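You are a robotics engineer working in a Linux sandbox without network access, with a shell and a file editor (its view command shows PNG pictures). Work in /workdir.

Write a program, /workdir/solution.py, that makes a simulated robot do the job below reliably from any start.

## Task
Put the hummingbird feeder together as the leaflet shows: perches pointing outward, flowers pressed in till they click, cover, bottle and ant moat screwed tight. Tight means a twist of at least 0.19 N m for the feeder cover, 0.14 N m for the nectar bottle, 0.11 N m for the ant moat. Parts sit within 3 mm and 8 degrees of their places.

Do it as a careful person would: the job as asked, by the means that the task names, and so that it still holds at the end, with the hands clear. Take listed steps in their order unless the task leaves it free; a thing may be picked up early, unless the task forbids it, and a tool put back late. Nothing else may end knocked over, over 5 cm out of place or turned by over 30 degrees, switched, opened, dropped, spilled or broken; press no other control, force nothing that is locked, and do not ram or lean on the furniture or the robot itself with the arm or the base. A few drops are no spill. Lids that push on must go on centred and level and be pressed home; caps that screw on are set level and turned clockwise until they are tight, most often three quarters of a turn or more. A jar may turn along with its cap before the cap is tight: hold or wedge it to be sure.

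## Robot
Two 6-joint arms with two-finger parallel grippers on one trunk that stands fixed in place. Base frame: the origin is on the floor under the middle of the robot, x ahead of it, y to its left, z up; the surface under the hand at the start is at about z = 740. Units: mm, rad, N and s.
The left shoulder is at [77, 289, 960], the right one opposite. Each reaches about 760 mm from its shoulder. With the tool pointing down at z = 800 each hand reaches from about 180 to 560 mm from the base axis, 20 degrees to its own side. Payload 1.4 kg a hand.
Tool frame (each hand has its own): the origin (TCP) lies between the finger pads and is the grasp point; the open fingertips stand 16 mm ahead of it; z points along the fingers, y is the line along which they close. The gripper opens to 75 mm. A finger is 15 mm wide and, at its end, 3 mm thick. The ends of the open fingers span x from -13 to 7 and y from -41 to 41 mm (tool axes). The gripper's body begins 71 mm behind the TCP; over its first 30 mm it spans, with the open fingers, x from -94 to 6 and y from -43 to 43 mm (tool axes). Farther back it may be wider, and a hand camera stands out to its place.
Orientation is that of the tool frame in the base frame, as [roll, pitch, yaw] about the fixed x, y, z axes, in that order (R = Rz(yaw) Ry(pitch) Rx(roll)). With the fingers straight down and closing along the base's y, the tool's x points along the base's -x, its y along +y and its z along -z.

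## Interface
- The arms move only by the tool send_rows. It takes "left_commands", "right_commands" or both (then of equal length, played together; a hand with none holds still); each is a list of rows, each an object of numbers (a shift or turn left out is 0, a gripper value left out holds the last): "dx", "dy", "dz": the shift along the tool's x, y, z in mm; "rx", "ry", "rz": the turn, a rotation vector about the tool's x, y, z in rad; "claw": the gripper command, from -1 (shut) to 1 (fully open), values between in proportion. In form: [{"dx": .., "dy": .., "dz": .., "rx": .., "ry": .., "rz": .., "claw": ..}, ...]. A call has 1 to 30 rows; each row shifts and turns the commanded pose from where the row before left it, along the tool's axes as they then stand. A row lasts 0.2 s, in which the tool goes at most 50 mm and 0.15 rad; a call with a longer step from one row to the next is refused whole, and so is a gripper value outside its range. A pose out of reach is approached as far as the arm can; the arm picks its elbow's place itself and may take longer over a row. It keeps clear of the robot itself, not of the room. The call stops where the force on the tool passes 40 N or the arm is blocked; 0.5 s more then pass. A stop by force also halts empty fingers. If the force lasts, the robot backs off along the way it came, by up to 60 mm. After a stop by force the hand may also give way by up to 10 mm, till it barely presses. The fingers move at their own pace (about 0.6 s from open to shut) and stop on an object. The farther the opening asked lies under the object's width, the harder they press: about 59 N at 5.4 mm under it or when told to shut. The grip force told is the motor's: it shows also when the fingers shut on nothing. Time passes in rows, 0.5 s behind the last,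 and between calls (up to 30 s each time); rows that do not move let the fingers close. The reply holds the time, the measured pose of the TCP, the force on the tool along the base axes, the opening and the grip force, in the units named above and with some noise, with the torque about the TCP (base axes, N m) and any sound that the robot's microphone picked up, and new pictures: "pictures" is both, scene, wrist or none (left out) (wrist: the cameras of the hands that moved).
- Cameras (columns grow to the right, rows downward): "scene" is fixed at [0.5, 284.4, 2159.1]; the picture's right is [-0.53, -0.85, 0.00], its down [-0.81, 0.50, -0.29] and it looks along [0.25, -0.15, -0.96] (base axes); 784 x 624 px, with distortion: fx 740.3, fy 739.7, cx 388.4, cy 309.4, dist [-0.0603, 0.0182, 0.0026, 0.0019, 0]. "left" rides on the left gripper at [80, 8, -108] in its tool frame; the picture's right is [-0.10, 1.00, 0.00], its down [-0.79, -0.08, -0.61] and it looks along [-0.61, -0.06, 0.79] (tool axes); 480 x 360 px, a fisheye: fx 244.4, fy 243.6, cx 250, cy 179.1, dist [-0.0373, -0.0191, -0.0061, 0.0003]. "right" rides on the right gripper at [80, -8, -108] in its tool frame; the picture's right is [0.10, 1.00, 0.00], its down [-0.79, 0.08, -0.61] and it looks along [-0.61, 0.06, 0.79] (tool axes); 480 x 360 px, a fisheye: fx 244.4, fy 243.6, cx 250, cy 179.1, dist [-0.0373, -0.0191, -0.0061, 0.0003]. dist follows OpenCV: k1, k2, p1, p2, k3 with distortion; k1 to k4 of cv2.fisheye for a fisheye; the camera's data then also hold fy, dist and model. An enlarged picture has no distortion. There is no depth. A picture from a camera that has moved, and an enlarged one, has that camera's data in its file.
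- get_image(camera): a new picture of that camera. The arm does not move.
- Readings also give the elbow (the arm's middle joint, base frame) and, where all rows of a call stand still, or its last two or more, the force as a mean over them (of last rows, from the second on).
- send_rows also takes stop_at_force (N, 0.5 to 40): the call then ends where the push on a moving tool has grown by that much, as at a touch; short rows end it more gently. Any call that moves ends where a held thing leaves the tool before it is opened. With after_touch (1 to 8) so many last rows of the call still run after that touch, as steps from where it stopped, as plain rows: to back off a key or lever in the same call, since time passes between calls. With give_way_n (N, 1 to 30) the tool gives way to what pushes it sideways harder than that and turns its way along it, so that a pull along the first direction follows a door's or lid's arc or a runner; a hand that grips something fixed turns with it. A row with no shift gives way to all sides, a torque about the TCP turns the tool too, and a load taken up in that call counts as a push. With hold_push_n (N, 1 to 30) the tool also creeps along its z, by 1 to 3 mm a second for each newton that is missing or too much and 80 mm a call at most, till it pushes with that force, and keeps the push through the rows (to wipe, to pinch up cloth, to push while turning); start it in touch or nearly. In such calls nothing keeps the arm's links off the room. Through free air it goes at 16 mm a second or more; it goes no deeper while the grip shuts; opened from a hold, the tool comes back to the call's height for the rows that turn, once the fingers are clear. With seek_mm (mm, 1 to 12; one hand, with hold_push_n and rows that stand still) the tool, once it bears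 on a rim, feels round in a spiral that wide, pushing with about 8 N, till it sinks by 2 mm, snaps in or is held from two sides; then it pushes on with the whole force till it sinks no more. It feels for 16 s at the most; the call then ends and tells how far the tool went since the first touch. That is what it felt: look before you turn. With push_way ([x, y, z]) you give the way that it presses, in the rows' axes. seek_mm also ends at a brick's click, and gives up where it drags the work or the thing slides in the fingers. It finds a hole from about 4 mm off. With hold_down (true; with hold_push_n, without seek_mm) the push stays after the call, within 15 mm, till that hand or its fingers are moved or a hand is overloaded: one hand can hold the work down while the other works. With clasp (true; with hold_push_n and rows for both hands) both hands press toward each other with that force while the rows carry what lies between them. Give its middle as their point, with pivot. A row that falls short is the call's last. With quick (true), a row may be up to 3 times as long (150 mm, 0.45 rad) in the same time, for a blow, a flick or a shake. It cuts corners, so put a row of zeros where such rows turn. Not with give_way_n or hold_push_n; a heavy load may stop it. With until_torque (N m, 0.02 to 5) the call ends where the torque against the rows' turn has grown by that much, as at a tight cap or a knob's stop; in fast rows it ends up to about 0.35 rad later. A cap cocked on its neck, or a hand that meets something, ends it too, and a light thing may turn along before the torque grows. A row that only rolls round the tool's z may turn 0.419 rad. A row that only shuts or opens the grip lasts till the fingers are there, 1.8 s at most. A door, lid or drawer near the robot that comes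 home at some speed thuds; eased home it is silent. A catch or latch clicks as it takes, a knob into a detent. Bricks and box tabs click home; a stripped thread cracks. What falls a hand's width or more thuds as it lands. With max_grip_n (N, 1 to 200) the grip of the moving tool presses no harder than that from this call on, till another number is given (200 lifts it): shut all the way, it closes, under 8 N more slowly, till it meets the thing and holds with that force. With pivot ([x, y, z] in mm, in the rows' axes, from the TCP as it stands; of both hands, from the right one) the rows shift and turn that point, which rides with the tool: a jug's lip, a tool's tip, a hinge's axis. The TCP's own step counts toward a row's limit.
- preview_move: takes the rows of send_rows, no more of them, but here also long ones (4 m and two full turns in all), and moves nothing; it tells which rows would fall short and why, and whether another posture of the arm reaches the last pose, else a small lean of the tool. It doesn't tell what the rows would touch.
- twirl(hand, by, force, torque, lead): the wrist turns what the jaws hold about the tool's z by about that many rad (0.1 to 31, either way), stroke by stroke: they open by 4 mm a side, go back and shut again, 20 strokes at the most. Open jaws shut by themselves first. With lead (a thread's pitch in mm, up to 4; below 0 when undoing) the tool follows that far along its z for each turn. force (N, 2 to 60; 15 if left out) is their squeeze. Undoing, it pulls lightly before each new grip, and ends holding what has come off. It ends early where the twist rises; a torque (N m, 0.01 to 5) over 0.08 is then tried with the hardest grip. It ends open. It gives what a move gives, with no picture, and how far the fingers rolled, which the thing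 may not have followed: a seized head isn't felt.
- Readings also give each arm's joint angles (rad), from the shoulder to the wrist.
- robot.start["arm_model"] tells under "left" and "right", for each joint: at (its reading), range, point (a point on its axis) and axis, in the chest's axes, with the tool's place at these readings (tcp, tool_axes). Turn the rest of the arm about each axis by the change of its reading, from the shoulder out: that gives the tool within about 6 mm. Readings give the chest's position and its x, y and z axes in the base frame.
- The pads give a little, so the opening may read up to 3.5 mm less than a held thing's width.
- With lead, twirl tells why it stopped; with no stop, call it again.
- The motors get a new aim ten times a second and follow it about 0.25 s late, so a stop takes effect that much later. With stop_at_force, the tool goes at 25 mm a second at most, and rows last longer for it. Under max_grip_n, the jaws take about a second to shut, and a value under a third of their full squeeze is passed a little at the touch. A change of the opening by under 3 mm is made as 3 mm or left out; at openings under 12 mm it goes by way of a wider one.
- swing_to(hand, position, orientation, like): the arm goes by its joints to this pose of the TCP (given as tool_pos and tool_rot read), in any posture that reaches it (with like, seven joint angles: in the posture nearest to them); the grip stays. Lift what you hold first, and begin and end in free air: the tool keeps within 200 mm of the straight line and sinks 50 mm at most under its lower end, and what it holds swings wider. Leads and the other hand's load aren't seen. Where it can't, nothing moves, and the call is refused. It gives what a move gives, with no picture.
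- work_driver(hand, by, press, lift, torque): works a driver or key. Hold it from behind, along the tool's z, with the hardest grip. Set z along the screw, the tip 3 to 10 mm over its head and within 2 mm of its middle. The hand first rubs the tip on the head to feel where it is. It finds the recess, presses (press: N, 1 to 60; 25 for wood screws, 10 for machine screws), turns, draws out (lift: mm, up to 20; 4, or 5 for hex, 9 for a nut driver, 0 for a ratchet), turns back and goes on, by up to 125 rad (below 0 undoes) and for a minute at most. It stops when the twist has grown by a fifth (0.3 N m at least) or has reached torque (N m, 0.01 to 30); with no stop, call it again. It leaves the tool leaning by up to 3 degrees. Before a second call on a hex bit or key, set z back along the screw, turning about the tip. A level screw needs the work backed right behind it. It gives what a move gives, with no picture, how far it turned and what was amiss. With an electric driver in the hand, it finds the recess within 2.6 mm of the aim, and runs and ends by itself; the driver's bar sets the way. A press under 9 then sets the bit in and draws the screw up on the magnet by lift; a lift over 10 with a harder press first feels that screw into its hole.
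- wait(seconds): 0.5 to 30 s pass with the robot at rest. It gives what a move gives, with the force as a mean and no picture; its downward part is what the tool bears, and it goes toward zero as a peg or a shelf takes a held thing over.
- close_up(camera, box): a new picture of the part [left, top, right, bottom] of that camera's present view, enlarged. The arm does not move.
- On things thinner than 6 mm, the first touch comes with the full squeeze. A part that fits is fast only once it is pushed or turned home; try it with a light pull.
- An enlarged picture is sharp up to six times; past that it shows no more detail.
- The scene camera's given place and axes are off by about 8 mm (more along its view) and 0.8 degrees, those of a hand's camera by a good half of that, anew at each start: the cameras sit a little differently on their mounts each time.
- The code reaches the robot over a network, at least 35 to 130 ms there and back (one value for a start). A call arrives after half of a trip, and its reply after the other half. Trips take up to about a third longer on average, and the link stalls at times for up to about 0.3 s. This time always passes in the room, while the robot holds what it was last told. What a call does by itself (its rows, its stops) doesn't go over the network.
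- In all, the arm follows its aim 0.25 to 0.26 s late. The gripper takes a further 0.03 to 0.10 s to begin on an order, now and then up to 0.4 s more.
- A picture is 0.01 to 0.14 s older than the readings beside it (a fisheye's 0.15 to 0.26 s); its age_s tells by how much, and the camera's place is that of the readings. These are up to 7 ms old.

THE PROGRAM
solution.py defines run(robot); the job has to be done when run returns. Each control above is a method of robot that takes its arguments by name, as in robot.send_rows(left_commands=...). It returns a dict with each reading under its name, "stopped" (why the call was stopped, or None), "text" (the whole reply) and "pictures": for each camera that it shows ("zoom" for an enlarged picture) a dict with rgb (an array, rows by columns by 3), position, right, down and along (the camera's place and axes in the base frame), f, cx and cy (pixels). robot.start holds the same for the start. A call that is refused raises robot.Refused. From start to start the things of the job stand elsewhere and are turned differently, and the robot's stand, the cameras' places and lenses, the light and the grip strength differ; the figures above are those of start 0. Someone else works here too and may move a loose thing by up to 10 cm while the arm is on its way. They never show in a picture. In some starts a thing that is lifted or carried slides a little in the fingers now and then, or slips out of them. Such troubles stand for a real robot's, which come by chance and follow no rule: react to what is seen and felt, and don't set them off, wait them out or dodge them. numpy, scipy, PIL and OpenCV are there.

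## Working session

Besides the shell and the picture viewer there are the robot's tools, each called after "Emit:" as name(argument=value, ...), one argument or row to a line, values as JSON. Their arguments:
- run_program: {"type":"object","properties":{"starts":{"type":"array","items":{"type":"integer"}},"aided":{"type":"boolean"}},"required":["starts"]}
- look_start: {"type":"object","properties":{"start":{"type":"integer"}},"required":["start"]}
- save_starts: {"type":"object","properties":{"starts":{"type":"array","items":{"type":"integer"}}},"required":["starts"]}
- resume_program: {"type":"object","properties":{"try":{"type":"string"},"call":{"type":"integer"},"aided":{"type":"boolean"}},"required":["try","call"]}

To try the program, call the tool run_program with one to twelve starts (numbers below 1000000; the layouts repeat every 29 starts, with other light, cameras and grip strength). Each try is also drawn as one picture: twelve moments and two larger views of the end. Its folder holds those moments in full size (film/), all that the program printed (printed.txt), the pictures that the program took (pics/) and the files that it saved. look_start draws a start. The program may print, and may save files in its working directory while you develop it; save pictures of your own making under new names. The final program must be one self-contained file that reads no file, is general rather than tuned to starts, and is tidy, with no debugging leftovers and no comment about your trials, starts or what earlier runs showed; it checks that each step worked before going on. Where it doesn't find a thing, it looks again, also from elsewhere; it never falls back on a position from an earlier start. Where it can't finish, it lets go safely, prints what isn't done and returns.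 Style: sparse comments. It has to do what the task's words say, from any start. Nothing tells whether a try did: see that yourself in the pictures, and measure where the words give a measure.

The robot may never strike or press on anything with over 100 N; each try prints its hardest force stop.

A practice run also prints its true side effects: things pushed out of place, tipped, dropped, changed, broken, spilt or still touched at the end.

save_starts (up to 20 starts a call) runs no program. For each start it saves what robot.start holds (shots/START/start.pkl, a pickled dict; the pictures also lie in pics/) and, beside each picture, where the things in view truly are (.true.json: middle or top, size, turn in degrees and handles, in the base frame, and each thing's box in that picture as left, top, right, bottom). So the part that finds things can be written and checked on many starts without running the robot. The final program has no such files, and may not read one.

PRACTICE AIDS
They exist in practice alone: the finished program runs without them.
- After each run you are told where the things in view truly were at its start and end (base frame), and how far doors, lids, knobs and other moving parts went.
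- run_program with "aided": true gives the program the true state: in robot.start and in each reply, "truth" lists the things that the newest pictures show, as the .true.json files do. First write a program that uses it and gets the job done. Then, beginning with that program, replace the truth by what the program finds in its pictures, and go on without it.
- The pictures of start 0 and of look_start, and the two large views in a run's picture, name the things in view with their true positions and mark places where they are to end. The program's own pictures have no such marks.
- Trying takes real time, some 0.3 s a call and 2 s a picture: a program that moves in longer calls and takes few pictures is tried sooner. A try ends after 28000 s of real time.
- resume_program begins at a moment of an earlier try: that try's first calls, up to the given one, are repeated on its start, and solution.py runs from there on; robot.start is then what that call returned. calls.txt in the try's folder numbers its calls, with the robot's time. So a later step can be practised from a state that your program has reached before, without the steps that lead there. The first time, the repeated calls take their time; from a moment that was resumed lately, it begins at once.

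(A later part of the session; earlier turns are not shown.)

```bash
cd /workdir/dev; wc -l src/*; cat src/i_feeder*
```

```text
   156 src/a_geometry.py
   155 src/b_shapes.py
   254 src/c_vision.py
   133 src/d_estimate.py
   134 src/e_arm.py
   433 src/f_room.py
   265 src/g_plan.py
   308 src/h_job.py
   461 src/i_feeder.py
  2299 total
# ---------------------------------------------------------------- assembly

# Heights of a part on the one that takes it: at the first touch, at rest, and home.
HEIGHTS = {COVER: (27.4, 24.8, 20.65), PERCH: (LUG_TOP + PEG, LUG_TOP, LUG_TOP), FLOWER: (COVER_FACE + STEM, COVER_FACE, COVER_FACE),
           BOTTLE: (SOCKET_TOP, 20.7, 12.3), MOAT: (173.4, 166.8, 162.6)}
PLACES = {PERCH: [turn(Z, angle) @ shift(LUG_RADIUS) for angle in FIFTHS],
          FLOWER: [turn(Z, angle) @ shift(PORT_RADIUS) for angle in FIFTHS]}
SEARCH = [np.eye(4)] * 4 + [shift(*moved(turn(Z, 137 * i), (radius, 0, 0))) for i, radius in enumerate(np.linspace(0.9, 1.7, 5))]
# The push while screwing. The feeder turns on the table at about 0.025 N m for each newton, well over tight.
PUSH = {COVER: 20, BOTTLE: 15, MOAT: 12}
TURN_GRIP = {COVER: (33, 36.8, 55), BOTTLE: (123, 55.4, 75), MOAT: (30.5, 44.2, 64)}


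class Builder(Handler):
    def parent(self, thing):
        room = self.room
        return {COVER: room.basin, PERCH: room.basin, FLOWER: room.cover, BOTTLE: room.cover, MOAT: room.bottle}[thing.shape]

    def need(self, *things):
        strayed, self.strayed = self.strayed, []
        self.search([*things, *strayed])
        self.search(things, lenience=0.12)
        for thing in things:
            if not thing.known:
                raise Unfinished(f'a {thing.shape.name} was not found')

    def loose(self):
        room = self.room
        return [thing for thing in room.known(room.basin, room.board, room.block) if thing.parent is None]

    def apart(self, things, place):
        """How near things come to the feeder's axis on its way to a place."""
        points = [moved(thing.pose(), thing.shape.surface)[:, :2] for thing in things]
        return cKDTree(np.vstack([*points, (0, 0)])).query(self.planner.way(place))[0].min(0)

    def site(self):
        """Where to build: one hand must get straight above the tall feeder, and the other must reach its side."""
        room = self.room
        places, _, inside = self.planner.free_places()
        here = room.basin.pose()[:2, 3]
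        stay = norm(places - here).argmin()
        places[stay] = here
        free = self.apart([thing for thing in (room.board, room.block) if thing.known], places)
        cost = 0.08 * np.clip(130 - free, 0, None) + 0.1 * np.clip(65 - inside, 0, None) + 1.5
        cost[(free < 98) | (inside < 28)] += 100
        cost[stay] -= 1.5
        if room.parts(room.basin):
            cost += np.minimum(norm(places - here), 1.5) + 0.02 * norm(places - here)
        for thing in self.loose():
            toll = 25.0 if thing in self.troubled and thing.failures > 3 else 3.0 if thing is room.bottle else 1.0
            cost += toll * (self.apart([thing], places) < feeder_radius(thing))
        totals = []
        for arm in room.arms:
            offsets = places - arm.shoulder[:2, 3]
            tools = turn(Z, np.degrees(np.arctan2(offsets[:, 1], offsets[:, 0])) + [[0], [50]]) @ turn(Y, 174)
            tools[..., :2, 3], tools[..., 2, 3] = places, [[TABLE + 40], [TABLE + 235]]
            spare = arm.solve(tools)[1].min(0)
            across = norm(places - room.other(arm).shoulder[:2, 3])
            totals.append(cost + 15 / np.maximum(spare, 0.5) + 0.025 * np.clip(across - 450, 0, None) + 100 * (across > 660))
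        return places[np.min(totals, 0).argmin()]

    def settle(self):
        """Sees that the basin stands on a good site with room around it."""
        room, basin, planner = self.room, self.room.basin, self.planner

        def in_the_way():
            return [thing for thing in self.loose() if self.apart([thing], planner.reserved) < feeder_radius(thing) - 8]

        self.need(basin)
        if (planner.reserved is None or norm(basin.pose()[:2, 3] - planner.reserved) > 25
                or any(thing in self.troubled and thing.failures > 3 for thing in in_the_way())):
            planner.reserved = self.site()
            print('site', planner.reserved, basin.pose()[:2, 3])  # DEV
        place = planner.reserved
        for thing in in_the_way():
            self.empty_hands()
            self.carry(thing)
        if norm(basin.pose()[:2, 3] - place) > 25 or basin.parent:
            self.empty_hands(basin)
            if room.parts(basin):
                self.slide(place)
            else:
                self.carry(basin, [(shift(*place, TABLE) @ turn(Z, yaw), 0) for yaw in range(0, 72, 12)])

    def slide(self, place):
        """Moves the half-built feeder over the table."""
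        room, basin = self.room, self.room.basin
        handle = room.bottle if room.bottle.parent is room.cover else room.cover
        arm, grip, tool = self.planner.drag(handle, shift(*(place - basin.pose()[:2, 3])))
        if self.grasp(arm, handle, grip, tool):
            start, goal = arm.pose(), shift(*(place - basin.pose()[:2, 3])) @ arm.pose()
            arm.line(goal, 5.0)
            arm.approach(goal, goal, 3.0, 1)
            arm.grip(grip.opening)
            room.lay(basin, shift(*(arm.pose() - start)[:2, 3]) @ basin.pose(), 4, 8)
            arm.line(arm.pose() @ shift(z=-45))
            self.refind(arm)

    def refind(self, arm):
        """Finds the feeder anew, however it has turned."""
        room, basin = self.room, self.room.basin
        match = room.recognise(room.zoom(arm.camera, basin.corners(), 22), basin, basin.middle())
        print('   refind', self.robot.n, np.round(room.last, 2))  # DEV
        if not match:
            self.lose(basin)
            raise Setback('the feeder is not where it was')
        room.adopt(arm.camera, basin, match)

    def over(self, thing, seat):
        return inverse(self.parent(thing).pose() @ seat) @ thing.pose()

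    def height(self, arm, seat):
        """Of the held part over its seat, allowing for how the arm bends."""
        return self.over(arm.load, seat)[2, 3] + 0.1 * max(arm.lift() - 2, 0)

    def see_seat(self, arm, seat, eyes):
        """Looks at the held part and its seat with the cameras of some arms: whether the seat shows."""
        room, thing = self.room, arm.load
        base = room.bottle if thing is room.moat else room.basin
        around = (self.parent(thing).pose() @ seat)[None, :3, 3], 55 if thing.shape in PLACES else 80
        verdicts = []
        for eye in eyes:
            verdicts.append(room.look(eye, base, *around * (base is room.basin)))
            if eye is not arm:
                room.look(eye, thing)
        if base is room.bottle and True not in verdicts:
            verdicts = [room.look(eye, room.basin) for eye in eyes]
        if False in verdicts and True not in verdicts:
            self.lose(room.basin)
            raise Setback('the feeder is not where it was')
        return True in verdicts

    def watch(self, arm, seat):
        """Has the other hand look at the held part and its seat from two sides, and stay; gives the arms that can see."""
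        room, thing, helper = self.room, arm.load, self.room.other(arm)
        outlines = [(45, HEIGHTS[thing.shape][1] - 15), (12, HEIGHTS[thing.shape][0] + 20)]
        points, eyes = moved(self.parent(thing).pose() @ seat, lathe(outlines, 6)), [arm]
        seen = [self.sight(arm, thing)]
        for _ in self.views(2, helper, points, (230, 290, 350, 410), thing, self.parent(thing),
                            leans=range(0, 76, 15), yaws=range(-90, 91, 30), rolls=(-80, -40, 0, 40, 80)):
            eyes = [arm, helper]
            room.look(helper, room.bottle if thing is room.moat else room.basin)
            seen.append(room.look(helper, thing))
        return eyes, any(seen)

    def line_up(self, arm, seat, height, eyes):
        """Brings the held part to a height over its seat, looking after each move."""
        room, thing, sightings = self.room, arm.load, []

        def aim():
            sightings.append(self.see_seat(arm, seat, eyes))
            print('      over', self.robot.n, untwist(inverse(shift(z=height)) @ self.over(thing, seat)))  # DEV
            return self.parent(thing).pose() @ seat @ shift(z=height) @ inverse(thing.local)

        self.sight(arm, thing)
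        goal = aim()
        outward = (goal[:3, 3] - room.basin.pose()[:3, 3]) * (1, 1, 0) * 0.04 * (thing.shape is PERCH)
        if not alike(goal, arm.pose(), 40) or arm.approach(goal, shift(z=13) @ goal, 0.5, 9, aim, outward) > 4.5:
            raise Setback(f'the {thing.shape.name} could not be lined up')
        if not any(sightings) and not room.track(room.zoom(room.scene, room.basin.corners(), 20), room.basin):
            self.lose(room.basin)
            raise Setback('the feeder does not show')

    def allowance(self, arm, seat, eyes, touch):
        """Where to aim after a miss: against the drift on the way down, and, by the known height of the rim, against a lone camera's error of distance."""
        self.sight(arm, arm.load)
        self.see_seat(arm, seat, eyes)
        place = self.over(arm.load, seat)[:3, 3]
        ray = unit(place - (inverse(self.parent(arm.load).pose() @ seat) @ arm.camera.pose())[:3, 3])
        print('   misjudged', self.robot.n, place - (0, 0, touch), ray)  # DEV
        distance = np.clip((place[2] - touch) / min(ray[2], -0.5), -4, 4) * (len(eyes) == 1)
        return distance * ray - 0.5 * np.clip(place, -2.5, 2.5) * (1, 1, 0)

    def vacant(self, shape):
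        taken = [part.local[:2, 3] for part in self.room.parts(self.room.basin) if part.shape is shape]
        return [place for place in PLACES.get(shape, [np.eye(4)]) if all(norm(place[:2, 3] - at) > 10 for at in taken)]

    def seats(self, thing):
        return [(self.parent(thing).pose() @ place @ shift(z=HEIGHTS[thing.shape][1]), 0) for place in self.vacant(thing.shape)]

    def set_in(self, thing):
        """Takes a part to a free place on the feeder and lowers it till it rests there."""
        touch, rest, _ = HEIGHTS[thing.shape]
        arm, tool = self.fetch(thing, self.seats(thing))
        seat = inverse(self.parent(thing).pose()) @ tool @ thing.local @ shift(z=-rest)
        self.planner.tried = arm, tool
        self.park(self.room.other(arm))
        self.room.travel(arm, shift(z=touch - rest + 18) @ tool)
        errors, eyes = [], [arm]
        for count, aside in enumerate(SEARCH):
            if count in ((0, 1, 3, 6) if thing.shape in (BOTTLE, MOAT) else (2, 5)):
                errors, (eyes, seen) = [], self.watch(arm, seat)
                self.planner.shun()
                self.planner.tried = arm, tool
                if not seen and thing.failures < 4:
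                    self.park(self.room.other(arm))
                    self.empty_hands()
                    raise Setback(f'the {thing.shape.name} does not show in the hand')
            aimed = seat @ shift(*np.mean(errors[-3:] or [(0, 0, 0)], 0)) @ aside
            self.line_up(arm, aimed, touch + 4, eyes)
            if self.lower(arm, aimed):
                self.park(self.room.other(arm))
                return arm, aimed
            if abs(self.height(arm, aimed) - touch) < 3.5:
                errors.append(self.allowance(arm, aimed, eyes, touch + (aimed - seat)[2, 3]))
            arm.go(arm.straight(shift(z=touch + 12 - self.height(arm, aimed)) @ arm.pose()))
        raise Setback(f'the {thing.shape.name} did not go in')

    def lower(self, arm, seat):
        """Lowers the held part in two steps: whether it has gone into its seat."""
        touch, rest, _ = HEIGHTS[arm.load.shape]
        arm.sounds = ''
        for goal, limit in ((touch - 5.5, touch - 2.6), (rest - 1.5, (touch + rest) / 2)):
            arm.go(arm.straight(shift(z=min(0, goal - self.height(arm, seat))) @ arm.pose(), 2.0))
            print('   down', self.robot.n, self.height(arm, seat).round(1), round(max(limit, rest + 1.3), 1), arm.reply[arm.side + '_wrist_force'], arm.sounds)  # DEV
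            if self.height(arm, seat) > max(limit, rest + 1.3) and not arm.sounds:
                arm.push(3, 4)
                print('   nudged', self.robot.n, self.height(arm, seat).round(1), arm.sounds)  # DEV
                if self.height(arm, seat) > max(limit, rest + 1.3) and not arm.sounds:
                    return False
            if arm.sounds:
                break
        return True

    def let_go(self, arm, height):
        """Leaves the held part on the seat that it is nearest to."""
        thing = arm.load
        arm.push(1)
        self.release(arm)
        parent, pose = self.parent(thing), self.over(thing, np.eye(4))
        seat = min(PLACES.get(thing.shape, [np.eye(4)]), key=lambda place: gap(place, pose)[0])
        rotation = seat if thing.shape is PERCH else levelled(pose)
        thing.hang(parent, parent.pose() @ frame(rotation[:3, :3], seat[:3, 3]) @ shift(z=height), variance(0.5, 0.5, 1, 1, 1, 3))

    def insert(self, thing):
        """Puts in a perch, or a flower, which has to click."""
        arm, seat = self.set_in(thing)
        home = HEIGHTS[thing.shape][2]
        for force in (12, 20, 30, 30) if thing.shape is FLOWER else (8,):
            if not arm.sounds:
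                arm.push(force)
        height = self.height(arm, seat)
        print('   pushed', self.robot.n, (height - home).round(1), arm.sounds)  # DEV
        if height > home + (2 if thing.shape is FLOWER else 5) and not arm.sounds:
            raise Setback(f'the {thing.shape.name} did not go home')
        self.let_go(arm, home)
        arm.line(arm.pose() @ shift(z=-40))
        if not self.check(arm, thing):
            raise Setback(f'the {thing.shape.name} does not sit right')

    def check(self, arm, thing):
        """Counts a perch or flower as fitted if it is seen to sit where it belongs."""
        self.sight(arm, self.room.basin)
        seen, parent = self.sight(arm, thing), self.parent(thing)
        homes = [place @ shift(z=HEIGHTS[thing.shape][2]) for place in PLACES[thing.shape]]
        pose = self.over(thing, np.eye(4))
        home = min(homes, key=lambda home: gap(home, pose)[0])
        distance, angle = gap(home, pose)[0], gap(home, pose)[1] if thing.shape is PERCH else tilt(pose)
        print('   check', thing.shape.name, seen, untwist(inverse(home) @ pose))  # DEV
        if distance > 2.8 or angle > 8 or not seen:
            thing.hang(None, thing.pose(), variance(2, 2, 2, 4, 4, 4))
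            return False
        thing.hang(parent, thing.pose(), variance(0.5, 0.5, 1, 1, 1, 3))
        thing.fitted = True
        return True

    def inspect(self, thing):
        """Looks at a perch or flower that seems to be in its place, though it was not seen to go there."""
        self.empty_hands()
        arm = self.nearest_arm(thing.middle())
        views = self.views(2, arm, thing.middle()[None], (190, 240, 300), thing)
        return any(self.check(arm, thing) for _ in views) or self.check(arm, thing)

    def arc(self, arm, thing, lean):
        """The longest run of free tool poses, clockwise round a part, relative to its foot."""
        height, _, opening = TURN_GRIP[thing.shape]
        ring = turn(Z, -np.arange(0, 360, 7.5)) @ shift(z=height) @ turn(Y, 180 - lean) @ shift(x=1.5)
        tools, obstacles = shift(*thing.pose()[:3, 3]) @ ring, self.room.obstacles(arm, thing, parked=True)
        spare = np.minimum(arm.solve(tools)[1], arm.solve(shift(z=13) @ tools)[1])
        free = [room > 3 and self.room.clearance(arm, tool, opening, obstacles) > 2 for room, tool in zip(spare, tools)]
        runs = [list(run) for good, run in itertools.groupby(range(2 * len(ring)), lambda i: free[i % len(ring)]) if good]
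        return ring[np.array(max(runs, key=len, default=[]), int)[:30] % len(ring)]

    def circling(self, thing, ring):
        """The poses of a ring where the part now stands."""
        height = np.array([0, 0, TURN_GRIP[thing.shape][0]])
        return shift(*(moved(thing.pose(), height) - height)) @ ring

    def hover(self, thing):
        """Brings the hand that can turn a part farthest over it: that arm and its ring."""
        arcs = []
        for lean in (0, 12, 24):
            if all(len(ring) < 22 for _, ring in arcs):
                arcs += [(arm, self.arc(arm, thing, lean)) for arm in self.room.arms]
        arm, ring = max(arcs, key=lambda pair: len(pair[1]))
        if len(ring) < 9:
            self.planner.reserved = None
            self.settle()
            raise Setback(f'no hand could turn the {thing.shape.name}')
        self.empty_hands()
        self.park(self.room.other(arm))
        start = self.circling(thing, ring)[0]
        self.room.travel(arm, self.room.raised(arm, start, 64 if thing.shape is BOTTLE else 34), TURN_GRIP[thing.shape][2])
        self.sight(arm, self.room.basin)
        goal = self.room.raised(arm, self.circling(thing, ring)[0], 17)
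        if gap(goal, start)[0] > 45:
            raise Setback('the feeder was moved')
        if thing.shape is BOTTLE:
            self.room.travel(arm, self.room.raised(arm, self.circling(thing, ring)[0], 34))
        arm.approach(goal, shift(z=10) @ goal, tries=1)
        return arm, ring

    def stroke(self, arm, thing, ring, angle, push, **limit):
        """Turns a part clockwise while pressing on it: whether the torque ended that, and how far the hand went."""
        room, grip = self.room, Grip(None, *TURN_GRIP[thing.shape][1:], 0, 'main')

        def progress():
            return int(np.argmin([gap(arm.pose(), tool)[1] for tool in ring]))

        if progress():
            arm.go(shift(z=5) @ self.circling(thing, ring)[progress()::-1])
        self.sight(arm, room.basin)
        if thing is not room.cover:
            room.look(arm, thing)
        path = self.circling(thing, ring)[:int(round(angle / 7.5)) + 1]
        if gap(path[0], arm.pose())[0] > 30:
            raise Setback('the feeder was moved')
        arm.approach(path[0], shift(z=12) @ path[0], 1.0, 3)
        self.close_on(arm, thing, grip)
        held = inverse(arm.pose()) @ thing.pose()
        arm.push(push, 4)
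        stopped = arm.follow(arm.pose() @ inverse(path[0]) @ path[1:], rest=0, hold_push_n=push, push_way=arm.down(), **limit)
        torque = arm.reply[arm.side + '_moment'][2]  # DEV
        arm.push(1, 4)
        pose = arm.pose() @ held
        arm.grip(grip.opening)
        if thing.fitted:
            room.basin.local = room.basin.local @ turn(Z, -7.5 * progress())
        self.refind(arm)
        if not thing.fitted:
            pose, parent = inverse(thing.parent.pose()) @ pose, thing.parent
            height = max(pose[2, 3], HEIGHTS[thing.shape][2])
            thing.hang(parent, parent.pose() @ frame(levelled(pose)[:3, :3], (0, 0, height)), variance(0.4, 0.4, 1.5, 0.5, 0.5, 5))
        print('   stroke', self.robot.n, progress() * 7.5, bool(stopped), 'Mz', torque, 'height', thing.local[2, 3].round(1), room.basin.pose()[:2, 3], arm.sounds)  # DEV
        return bool(stopped), 7.5 * progress()

    def screw(self, thing):
        """Turns a part till the whole feeder, pressed on to the table, turns along."""
        room, push = self.room, PUSH[thing.shape]
        arm, ring = self.hover(thing)
        testing = False
        for _ in range(24):
            before = room.basin.pose()
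            if testing:
                stopped, _ = self.stroke(arm, thing, ring, 30, push)
            else:
                stopped, _ = self.stroke(arm, thing, ring, 360, push, until_torque=push / 70)
            slip = (10 - untwist(inverse(before) @ room.basin.pose())[5]) % 72 - 10
            print('   slip', slip.round(1))  # DEV
            if testing and slip > 9:
                break
            testing = stopped or slip > 8
        else:
            raise Setback(f'the {thing.shape.name} does not get tight')
        if thing is room.cover:
            room.turned(room.zoom(arm.camera, thing.corners(), 8), thing)
        else:
            room.look(arm, thing)
        print('   tight', self.robot.n, untwist(thing.local))  # DEV
        if thing.local[2, 3] > HEIGHTS[thing.shape][2] + 2.8 and thing.failures < 5:
            self.stroke(arm, thing, ring[::-1], 360, push)
            raise Setback(f'the {thing.shape.name} jammed before it was home')
        thing.fitted = True

    def present(self, thing):
        """Turns the feeder if that brings a vacant place for a part into much easier reach."""
        room, basin = self.room, self.room.basin
        stand, costs = basin.local, {}
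        for angle in (0, 35, 70, 110, 150, 190, 240, 290, 330):
            toll = 4.5 * bool(angle) + angle / 150
            if min(costs.values(), default=np.inf) > toll + 2 * REGRIP:
                basin.local = stand @ turn(Z, -angle)
                costs[angle] = toll + self.planner.cheapest(thing, self.seats(thing))[0]
        basin.local, angle = stand, min(costs, key=costs.get)
        print('   present', angle, np.round(list(costs.values()), 1))  # DEV
        if angle:
            arm, ring = self.hover(room.cover)
            for _ in range(4):
                if angle > 12:
                    angle -= self.stroke(arm, room.cover, ring, angle, 4)[1]

    def fit(self):
        """Fits the next part, going on from wherever an earlier attempt ended."""
        room, waiting = self.room, self.unfitted()
        thing = min((part for part in waiting if part.shape is waiting[0].shape),
                    key=lambda part: (not part.parent, part.failures + 1.5 * (not part.known), norm(part.middle() - room.basin.middle())))
        thing.failures += 1
        self.need(room.basin, thing)
        placed = thing.parent is self.parent(thing)
        if thing.shape in PLACES:
            placed = placed or any(gap(seat, thing.pose())[0] < 8 for seat, _ in self.seats(thing))
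            if not room.holder(thing) and placed and self.inspect(thing):
                return
        if thing.parent is not self.parent(thing):
            self.settle()
            self.empty_hands(thing)
            if thing.shape in PLACES:
                if not room.holder(thing):
                    self.present(thing)
                return self.insert(thing)
            arm, seat = self.set_in(thing)
            arm.push(8)
            self.let_go(arm, self.height(arm, seat))
            arm.line(arm.pose() @ shift(z=-12 if tilt(arm.pose()) > 165 else -45))
        self.screw(thing)

    def review(self):
        """Looks the feeder over from both sides; a part that is missing from it counts as not fitted."""
        room, basin = self.room, self.room.basin
        self.need(basin)
        verdicts = {part: [] for part in room.parts(basin)}
        for arm in room.arms:
            for _ in self.views(1, arm, moved(basin.pose(), [(0, 0, 85)]), (300, 370), *verdicts):
                self.refind(arm)
                picture = room.zoom(arm.camera, np.vstack([part.corners() for part in verdicts]), 5)
                for part in verdicts:
                    verdicts[part].append(room.track(picture, part) or room.look(arm, part))
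                self.park(arm)
        print('   review', [(part.shape.name, seen, untwist(part.local)[2:5].round(1)) for part, seen in verdicts.items()])  # DEV
        for part, seen in verdicts.items():
            if part.shape not in PUSH and False in seen and True not in seen:
                self.lose(part)

    def unfitted(self):
        return [thing for shape in HEIGHTS for thing in self.room.things if thing.shape is shape and not thing.fitted]

    def build(self):
        self.attempt(self.survey)
        ck.save(self)  # DEV
        self.assemble()

    def assemble(self):
        for _ in range(3):
            while self.unfitted():
                self.attempt(self.fit)
                ck.save(self)  # DEV
            self.attempt(self.review)
            if not self.unfitted():
                return self.attempt(self.park, *self.room.arms)
        raise Unfinished('parts keep coming off')


def run(robot):
    builder = Builder(robot)
    try:
        builder.build()
        print('The feeder is put together.')
    except Exception as error:
        if not isinstance(error, Unfinished): raise  # DEV
        builder.give_up()
        print(f'Not finished: {error}. Not fitted:', ', '.join(thing.shape.name for thing in builder.unfitted()) or 'nothing')
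```

```bash
cd /workdir/dev; cat src/a_geometry.py src/b_shapes.py src/e_arm.py
```

```text
"""Assembles the hummingbird feeder: cover, perches, flowers, bottle, ant moat.

Lengths are in mm and angles in degrees; poses are 4 x 4 matrices.
"""
import contextlib
import copy
import functools
import itertools
import ck  # DEV

import cv2
import numpy as np
from scipy.ndimage import map_coordinates
from scipy.spatial import ConvexHull, cKDTree
from scipy.spatial.transform import Rotation

TABLE = 740.0
SIDE = {'left': 1.0, 'right': -1.0}
X, Y, Z = range(3)
FIFTHS = np.arange(5) * 72.0


class Setback(Exception):
    """A step went wrong, but may be tried again."""


class NoWay(Setback):
    """No path for an arm was found; it has not moved."""


class Unfinished(Exception):
    """The job cannot go on."""


# ---------------------------------------------------------------- geometry

def norm(v):
    return np.linalg.norm(v, axis=-1)


def unit(v):
    return v / np.maximum(norm(v), 1e-9)[..., None]


def frame(rotation=np.eye(3), place=(0, 0, 0)):
    pose = np.eye(4)
    pose[:3, :3], pose[:3, 3] = rotation, place
    return pose


def shift(x=0.0, y=0.0, z=0.0):
    return frame(place=(x, y, z))


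def turn(axis, angle):
    angle = np.radians(angle)
    pose = np.tile(np.eye(4), np.shape(angle) + (1, 1))
    a, b = (axis + 1) % 3, (axis + 2) % 3
    pose[..., a, a] = pose[..., b, b] = np.cos(angle)
    pose[..., b, a] = np.sin(angle)
    pose[..., a, b] = -np.sin(angle)
    return pose


def inverse(pose):
    return np.linalg.inv(pose)


def moved(pose, points):
    return np.asarray(points, float) @ pose[:3, :3].T + pose[:3, 3]


def twist(step):
    return frame(cv2.Rodrigues(np.radians(np.array(step[3:], float)))[0], step[:3])


def untwist(pose):
    return np.r_[pose[:3, 3], np.degrees(Rotation.from_matrix(pose[:3, :3]).as_rotvec())]


def gap(a, b):
    """Distance and angle between two poses."""
    step = untwist(inverse(a) @ b)
    return norm(step[:3]), norm(step[3:])


def alike(a, b, distance=12, angle=14):
    return all(np.less(gap(a, b), (distance, angle)))


def adjoint(pose):
    rotation = pose[:3, :3]
    lever = np.radians(np.cross(pose[:3, 3], rotation.T).T)
    return np.block([[rotation, lever], [np.zeros((3, 3)), rotation]])


def tilt(pose):
    return np.degrees(np.arccos(np.clip(pose[..., 2, 2], -1, 1)))


def levelled(pose):
    """The pose with its z axis set upright by the least turn."""
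    axis = unit(np.cross(pose[:3, 2], (0, 0, 1.0)))
    return frame(twist(np.r_[0, 0, 0, axis * tilt(pose)])[:3, :3] @ pose[:3, :3], pose[:3, 3])


def pointing_down(place, yaw=0.0, lean=0.0, roll=0.0):
    """Tool pose with the fingers down, leaning by lean towards the heading yaw."""
    return shift(*place) @ turn(Z, yaw) @ turn(Y, 180 - lean) @ turn(Z, roll)


# -------------------------------------------------------------- kinematics

JOINTS = ((Z, (0, 0, 0)), (Y, (20, 0, 0)), (Y, (0, 0, 264)),
          (Y, (-60, 0, 245)), (X, (0, 0, 74)), (Z, (0, 0, 35.3)))
FLANGE = shift(44, 0, 131)
LOWEST = np.array([-148.0, -28, 17, -88, -88, -118])
HIGHEST = np.array([148.0, 118, 175, 88, 88, 118])
MASSES = ((1, 1.2, (0, 0, 132)), (2, 1.0, (-50, 0, 125)), (3, 0.45, (0, 0, 60)),
          (4, 0.4, (0, 0, 20)), (5, 0.75, (5, 0, 40)))


def links(angles):
    """Frames of the six joints and the tool, in the shoulder's frame."""
    pose, frames = np.eye(4), []
    for (axis, offset), angle in zip(JOINTS, np.moveaxis(angles, -1, 0)):
        pose = pose @ shift(*offset) @ turn(axis, angle)
        frames.append(pose)
    return frames + [pose @ FLANGE]


def joint_angles(pose):
    """Angles that reach tool poses in the shoulder's frame, and the stretch to spare."""
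    wrist = pose[..., :3, 3] - 44 * pose[..., :3, 0] - 166.3 * pose[..., :3, 2]
    swing = np.degrees(np.arctan2(wrist[..., 1], wrist[..., 0]))
    hand = turn(Z, -swing) @ pose
    pitch = np.arctan2(hand[..., 0, 2], hand[..., 2, 2]) % (2 * np.pi)
    out = norm(wrist[..., :2]) - 20 - 74 * np.sin(pitch)
    up = wrist[..., 2] - 74 * np.cos(pitch)
    upper, fore = 264.0, np.hypot(60, 245)
    bend = np.arccos(np.clip((out ** 2 + up ** 2 - upper ** 2 - fore ** 2) / (2 * upper * fore), -1, 1))
    lift = np.arctan2(out, up) - np.arctan2(fore * np.sin(bend), upper + fore * np.cos(bend))
    elbow = bend + np.arctan2(60, 245)
    rest = np.degrees([lift, elbow, pitch - lift - elbow, -np.arcsin(np.clip(hand[..., 1, 2], -1, 1)),
                       np.arctan2(hand[..., 1, 0], hand[..., 1, 1])])
    return np.stack([swing, *rest], -1), upper + fore - np.hypot(out, up)


def weight_torques(angles):
    frames, torques = links(angles), np.zeros(6)
    for link, mass, middle in MASSES:
        place = moved(frames[link], middle)
        for j in range(link + 1):
            axis, lever = frames[j][:3, JOINTS[j][0]], place - frames[j][:3, 3]
            torques[j] += (axis[1] * lever[0] - axis[0] * lever[1]) * mass * 0.00981
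    return torques
# ------------------------------------------------------------------ shapes

def lathe(profile, sides=32, centre=(0, 0)):
    angle = np.arange(sides) * 2 * np.pi / sides
    ring = np.c_[np.cos(angle), np.sin(angle)] * 2 / (1 + np.cos(np.pi / sides))
    return np.vstack([np.c_[centre + radius * ring, np.full(sides, z)] for radius, z in profile])


def box(xs, ys, zs):
    return np.array(list(itertools.product(xs, ys, zs)), float)


def bevelled(xs, ys, zs, bevel):
    bounds = np.array([xs, ys, zs])
    return np.vstack([box(*(bounds + np.outer(inset, (bevel, -bevel)))) for inset in 1 - np.eye(3)])


def rod(start, end, radius, sides=12):
    along = np.subtract(end, start)
    axes = np.linalg.svd(along[None])[2][::-1].T
    axes[:, 2] = unit(along)
    return moved(frame(axes, start), lathe([(radius, 0), (radius, norm(along))], sides))


def fivefold(points):
    return [moved(turn(Z, angle), points) for angle in FIFTHS]


class Convex:
    def __init__(self, corners, colour=None):
        self.corners, self.colour = corners, colour
        self.low, self.high = corners.min(0), corners.max(0)
        self.centre, self.radius = (self.low + self.high) / 2, norm(self.high - self.low) / 2
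        hull = ConvexHull(corners)
        self.faces, self.planes = corners[hull.simplices], np.unique(hull.equations.round(4), axis=0)

    def entry(self, eye, rays):
        """How many of their lengths the rays run before they enter."""
        slope = rays @ self.planes[:, :3].T
        run = -(self.planes[:, :3] @ eye + self.planes[:, 3]) / np.where(slope == 0, 1e-12, slope)
        near, far = np.where(slope < 0, run, -np.inf).max(1), np.where(slope < 0, np.inf, run).min(1)
        return np.where((0 < near) & (near < far), near, np.inf)

    def distance(self, points, limit):
        inside = (points > self.low - limit) & (points < self.high + limit)
        near = points[inside[:, 0] & inside[:, 1] & inside[:, 2]]
        return (near @ self.planes[:, :3].T + self.planes[:, 3]).max(1).min(initial=limit)

    def surface(self, spacing):
        points = [self.corners]
        for face in self.faces:
            count = int(norm(face - np.roll(face, 1, 0)).max() / spacing * 1.5) + 1
            a, b = np.nonzero(np.tri(count + 1))
            points.append(np.c_[count - a, a - b, b] @ face / count)
        points = np.vstack(points)
        return points[np.unique((points / spacing).round(), axis=0, return_index=True)[1]]


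class Shape:
    """Convex pieces, with the dark holes and red rings drawn on them."""

    def __init__(self, name, colour, pieces, holes=(), rings=(), pale=(), folds=1, spacing=3.0, berth=0.0):
        self.name, self.colour, self.holes, self.rings = name, colour, list(holes), rings
        self.symmetries = turn(Z, np.arange(folds) * 360 / folds)
        self.pieces = [Convex(p, colour) for p in pieces] + [Convex(p, 'pale') for p in pale]
        self.corners = np.vstack([piece.corners for piece in self.pieces])
        self.centre = (self.corners.min(0) + self.corners.max(0)) / 2
        self.radius = norm(self.corners - self.centre).max()
        self.hull = self.corners[ConvexHull(self.corners).vertices]
        self.spacing, self.berth, self.core = spacing, berth, max(self.pieces, key=lambda piece: piece.radius)

    def surface(self):
        points = np.vstack([piece.surface(self.spacing) for piece in self.pieces])
        return points + np.sign(points) * (self.berth, self.berth, 0)

    def carrying(self, parts):
        """A copy that includes other shapes, given with their poses on this one and whether their turn is known."""
        whole = copy.copy(self)
        whole.pieces = self.pieces + [Convex(moved(pose, piece.corners), piece.colour)
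                                      for shape, pose, _ in parts for piece in shape.pieces]
        whole.holes = self.holes + [moved(pose, hole) for shape, pose, sure in parts if sure for hole in shape.holes]
        return whole

    def nearest(self, pose, other):
        """Of the poses that look just like pose, the one most like other."""
        twins = pose @ self.symmetries
        return twins[(twins[:, :3, :3] * other[:3, :3]).sum((1, 2)).argmax()]

    def resting(self, pose, place, floor=TABLE):
        """The shape, turned as pose, with its middle over place and its foot on the floor."""
        corners = self.corners @ pose[:3, :3].T
        middle = pose[:2, :3] @ self.centre
        return frame(pose[:3, :3], (*(place[:2] - middle), floor - corners[:, 2].min()))


LUG_RADIUS, LUG_TOP = 74.3, 15.25
PORT_RADIUS, COVER_FACE, SOCKET_TOP = 43.5, 11.9, 29.2
PEG, STEM = 11.73, 8.2
MOAT_RING = [(7.75 * np.cos(a), 0, 56 + 7.75 * np.sin(a)) for a in np.arange(13) * np.pi / 6]

BASIN = Shape('basin', 'red',
              [lathe([(59.3, 3.2), (59.3, 26.6)], 48)] + fivefold(box((54, 87), (-9.75, 9.75), (0, LUG_TOP))),
              fivefold(box((LUG_RADIUS - 4.1, LUG_RADIUS + 4.1), (-5.06, 5.06), [LUG_TOP])), folds=5, spacing=4)
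COVER = Shape('cover', 'red',
              [lathe([(64.2, 0), (64.2, 9.9), (62.2, COVER_FACE)], 48), lathe([(18.4, COVER_FACE), (18.4, SOCKET_TOP)])],
              fivefold(lathe([(4.1, COVER_FACE)], 16, (PORT_RADIUS, 0))) + [lathe([(13.3, SOCKET_TOP)], 24)],
              folds=5, spacing=4)
PERCH = Shape('perch', 'green',
              [bevelled((-6.57, 12.03), (-7.8, 7.8), (0, 13.74), 0.63), bevelled((-3.62, 3.62), (-4.81, 4.81), (-PEG, 1), 0.69),
               rod((11, 0, 7.88), (35.95, 0, 7.88), 2.68), rod((35.95, -17.63, 7.88), (35.95, 17.63, 7.88), 2.68)], spacing=2)
FLOWER = Shape('flower', 'yellow',
               [lathe([(6.82, 0), (6.82, 11.3), (5.55, 12.6)], 20), lathe([(2.3, -STEM), (3.76, 1.46 - STEM), (3.76, 0)], 16)]
               + fivefold(lathe([(6.75, 0), (6.75, 2.2), (6.55, 2.7)], 20) * (1.137, 1, 1) + (6.4, 0, 0)),
               [lathe([(1.55, 12.6)], 12)], folds=5, spacing=2)
BOTTLE = Shape('bottle', 'red', [lathe([(2.65, 162.6), (2.65, 172.3), (1.9, 173.4)], 12), lathe([(11.8, 158), (11.8, 162.6)], 20)],
               rings=[(27.75, 67.2), (27.75, 95.4), (27.75, 123.4)], folds=72, spacing=5,
               pale=[lathe([(13, 0), (13, 23.8)]), lathe([(13, 23.8), (23.9, 30.7), (27, 38.6), (27.7, 48.3), (27.7, 146.2),
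                                                          (23.8, 154.3), (11, 157.9)])])
MOAT = Shape('moat', 'red',
             [lathe([(13.8, 0), (13.8, 12)]), lathe([(20.8, 12), (22.1, 14.7), (22.1, 34.8)]), rod((0, 0, 34.8), (0, 0, 48.3), 2.2)]
             + [rod(a, b, 1.72, 6) for a, b in zip(MOAT_RING, MOAT_RING[1:])], folds=2)
BOARD = Shape('board', 'wood', [bevelled((-135, 135), (-65, 65), (0, 20), 1.5)], folds=2, spacing=5, berth=1.0)
BLOCK = Shape('block', 'wood', [bevelled((-50, 50), (-45, 45), (0, 30), 1.5)], [lathe([(13.4, 30)], 24)],
              folds=2, spacing=5, berth=1.0)

# Sections through a finger: z, front x, back x, outer y, inner y.
FINGER = ((16, 4.9, -6.8, 2.5, 0), (15, 5.9, -7.8, 2.7, 0), (-10, 5.4, -27.7, 7.5, 0.5), (-28, 6.3, -45.7, 14.2, 2.1),
          (-42, 6.1, -68, 20.5, 2), (-50, 7, -92, 24, 0), (-64, 7, -92, 24, 0))
MOUNT = {'left': frame(cv2.Rodrigues(np.array([-0.4955, -0.5472, 1.6019]))[0], (79.8, 8, -108.1)),
         'right': frame(cv2.Rodrigues(np.array([-0.5334, -0.4834, 1.4164]))[0], (79.8, -8, -108.8))}


def fingers(opening, spans=((0, 3), (2, 4), (3, 5), (4, 7)), fullness=0.5):
    return [np.array([(x, side * (opening / 2 + y), z) for z, front, back, outer, inner in FINGER[first:last]
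                      for x, y in ((front, inner), (back, inner), (front, outer),
                                   (front - 3 + fullness * (back - front), outer))])
            for side in (1, -1) for first, last in spans]


def pad_depth(points):
    """How far points in the tool's frame lie inside the outline of the finger pads."""
    x, z = points[:, 0], points[:, 2]
    return np.minimum(np.minimum(16 - z, 5.7 - x), 0.78 * x - 0.62 * z + 15.4)


def gripper(opening):
    return gripper_shape(round(opening))


@functools.cache
def gripper_shape(opening):
    body = [box((-97, 12), (-46, 46), (-100, -59)), lathe([(38, -175), (38, -100)], 10, (-44, 0)),
            box((42, 100), (-22, 22), (-132, -101)), box((0, 42), (-14, 14), (-140, -108))]
    return Shape('gripper', 'black', fingers(opening) + body, spacing=20)
# -------------------------------------------------------------------- arms

WOBBLE = variance(0.6, 0.6, 0.6, 0.12, 0.12, 0.12)
RUN_UP = np.array([0.95, 0.8, 0.9, 1.5, 1.0, 2.0])
ROW_KEYS = ('dx', 'dy', 'dz', 'rx', 'ry', 'rz')


class Arm:
    """One arm. Goals are true poses; the readings and commands are off from them."""

    def __init__(self, robot, side, estimate):
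        self.robot, self.side, self.estimate = robot, side, estimate
        self.shoulder = shift(60, 300 * SIDE[side], 960)
        self.base = Node(estimate, None, self.shoulder, variance(5, 4, 5, 0.4, 0.7, 0.3))
        self.joints = Joints(estimate, self.base)
        self.flange = Node(estimate, self.joints, np.eye(4), variance(1.5, 1, 1.5, 0.3, 0.3, 0.3))
        self.hand = Node(estimate, self.flange, np.eye(4), WOBBLE)
        data = robot.start['pictures'][side]
        self.camera = Camera(estimate, side, data, self.hand, MOUNT[side], np.zeros((6, 6)))
        self.camera.arm = self
        self.reading = self.load = self.hold = None
        self.sounds = ''
        self.take(robot.start)

    def take(self, reply):
        self.reply, self.opening = reply, reply[self.side + '_gripper_width']
        self.sounds += ''.join(line for line in reply['text'].splitlines() if line.startswith('heard'))
        rotation = Rotation.from_euler('xyz', reply[self.side + '_tool_rot']).as_matrix()
        reading = frame(rotation, reply[self.side + '_tool_pos'])
        if self.reading is not None:
            distance, angle = gap(self.reading, reading)
            keep = np.exp(-distance / 400 - angle / 60 - 0.15)
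            self.hand.local = twist(untwist(self.hand.local) * keep)
            self.estimate.loosen(self.hand, WOBBLE * (1 - keep ** 2), keep)
        self.reading = reading
        self.joints.note(joint_angles(inverse(self.shoulder) @ reading)[0])

    def pose(self):
        return self.hand.pose()

    def solve(self, poses):
        """True joint angles for true tool poses, and the degrees to spare at the tightest limit."""
        angles, stretch = joint_angles(inverse(self.base.local) @ poses @ inverse(self.flange.local @ self.hand.local))
        read = angles - self.joints.errors[:6]
        return angles, np.minimum(np.minimum(read - LOWEST, HIGHEST - read).min(-1), stretch * 0.55)

    def true_pose(self, angles):
        return self.base.local @ links(angles)[-1] @ self.flange.local @ self.hand.local

    def to_reading(self, pose):
        angles = self.solve(pose)[0]
        return self.shoulder @ links(angles - self.joints.error(angles - self.joints.error(angles)))[-1]

    def send(self, steps, opening=None, **options):
        rows = [dict(zip(ROW_KEYS, map(float, [*step[:3], *np.radians(step[3:])]))) for step in steps]
        if opening is not None:
            rows[max(0, len(rows) - 4)]['claw'] = float(np.clip(opening / 37.5 - 1, -1, 1))
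        for first in range(0, len(rows), 30):
            self.take(self.robot.send_rows(**{self.side + '_commands': rows[first:first + 30]}, **options))
            if self.reply['stopped']:
                return self.reply['stopped']
            if 'short by' in self.reply['text'] and not options:
                return 'out of reach'

    def follow(self, path, opening=None, rest=3, **options):
        self.joints.swing(self.solve(np.array([self.pose(), *path]))[0][:, 0])
        readings = [self.reading] + [self.to_reading(pose) for pose in path]
        steps = [untwist(inverse(a) @ b) for a, b in zip(readings, readings[1:])]
        return self.send(steps + [np.zeros(6)] * rest, opening, **options)

    def straight(self, goal, pace=15.0):
        start = self.pose()
        step = untwist(inverse(start) @ goal)
        count = int(max(norm(step[:3]) / pace, norm(step[3:]) / 5)) + 1
        return [start @ twist(step * (i + 1) / count) for i in range(count)]

    def line(self, goal, pace=15.0, **options):
        return self.follow(self.straight(goal, pace), **options)

    def go(self, path, opening=None, **options):
        stopped = self.follow(path, opening, **options)
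        if stopped:
            raise Setback(f'the {self.side} arm was stopped: {stopped}')

    def approach(self, goal, start, within=0.8, tries=4, aim=None, aside=(0, 0, 0)):
        """Comes to a pose from start and tells by how much it missed; aim looks and renews the goal.

        Friction leaves the same error after the same run-up, so another run makes up for it.
        Each joint runs up the way it would from start, though the run may begin aside from there.
        """
        first, end = goal, self.solve(goal)[0]
        lead, draws = self.solve(start)[0] - end, np.random.default_rng(0).uniform(-1, 1, (3000, 6))
        leads = np.sign(np.where(abs(lead) < RUN_UP / 8, draws, lead)) * np.maximum(abs(lead) * (1 + draws / 2), RUN_UP * (1 + 2 * draws ** 4))
        lead = leads[(norm(self.true_pose(end + leads)[:, :3, 3] - start[:3, 3] - aside) + 0.5 * norm(leads - lead)).argmin()]
        limits, miss = np.array([LOWEST + 0.3, HIGHEST - 0.3]) + self.joints.error(end), np.zeros(6)
        for count in range(tries):
            end, spare = self.solve(goal @ twist(miss * (0.1 if count < 3 and norm(miss[:3]) > 2 else 0.5)))
            if spare < 0.3:
                raise Setback(f'the {self.side} arm cannot reach so far')
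            run = list(self.true_pose(np.clip(end + np.outer([1, 1, 0.7, 0.4, 0.15, 0], lead), *limits)))
            self.go(self.straight(run[0]) + run[1:], rest=2)
            if self.lift() > 14:
                raise Setback(f'the {self.side} hand met something')
            goal = aim() if aim else goal
            miss = untwist(inverse(goal) @ self.pose())
            off = norm(goal[:3, :3] @ miss[:3] * (1, 1, 0.5))
            if off < within * (1 + 0.15 * count) and norm(miss[3:]) < 1.5 or not alike(first, goal):
                break
        return max(norm(miss[:3]), norm(miss[3:]) / 2)

    def lift(self):
        """The upward force on the tool."""
        return self.reply[self.side + '_wrist_force'][2]

    def down(self):
        """The way to command, in the tool's axes, that truly leads down."""
        way = (inverse(self.reading) @ self.to_reading(shift(z=-10) @ self.pose()))[:3, 3]
        return [float(v) for v in unit(way)]

    def push(self, force, rows=6, **options):
        return self.send([np.zeros(6)] * rows, hold_push_n=force, push_way=self.down(), **options)

    def grip(self, opening, force=200):
        self.send([np.zeros(6)], opening, max_grip_n=force)

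    def holds(self):
        return abs(self.opening - self.hold.width) < 4.5

    def body(self, angles=None):
        """Centres of 45 mm balls that fill the arm from the elbow to the wrist."""
        frames = self.joints.frames if angles is None else links(angles)
        spine = np.array([frames[1][:3, 3], frames[2][:3, 3], moved(frames[2], (-60, 0, 60)),
                          frames[3][:3, 3], frames[4][:3, 3]])
        return moved(self.base.local, np.linspace(spine[:-1], spine[1:], 6)[1:].reshape(-1, 3))
```

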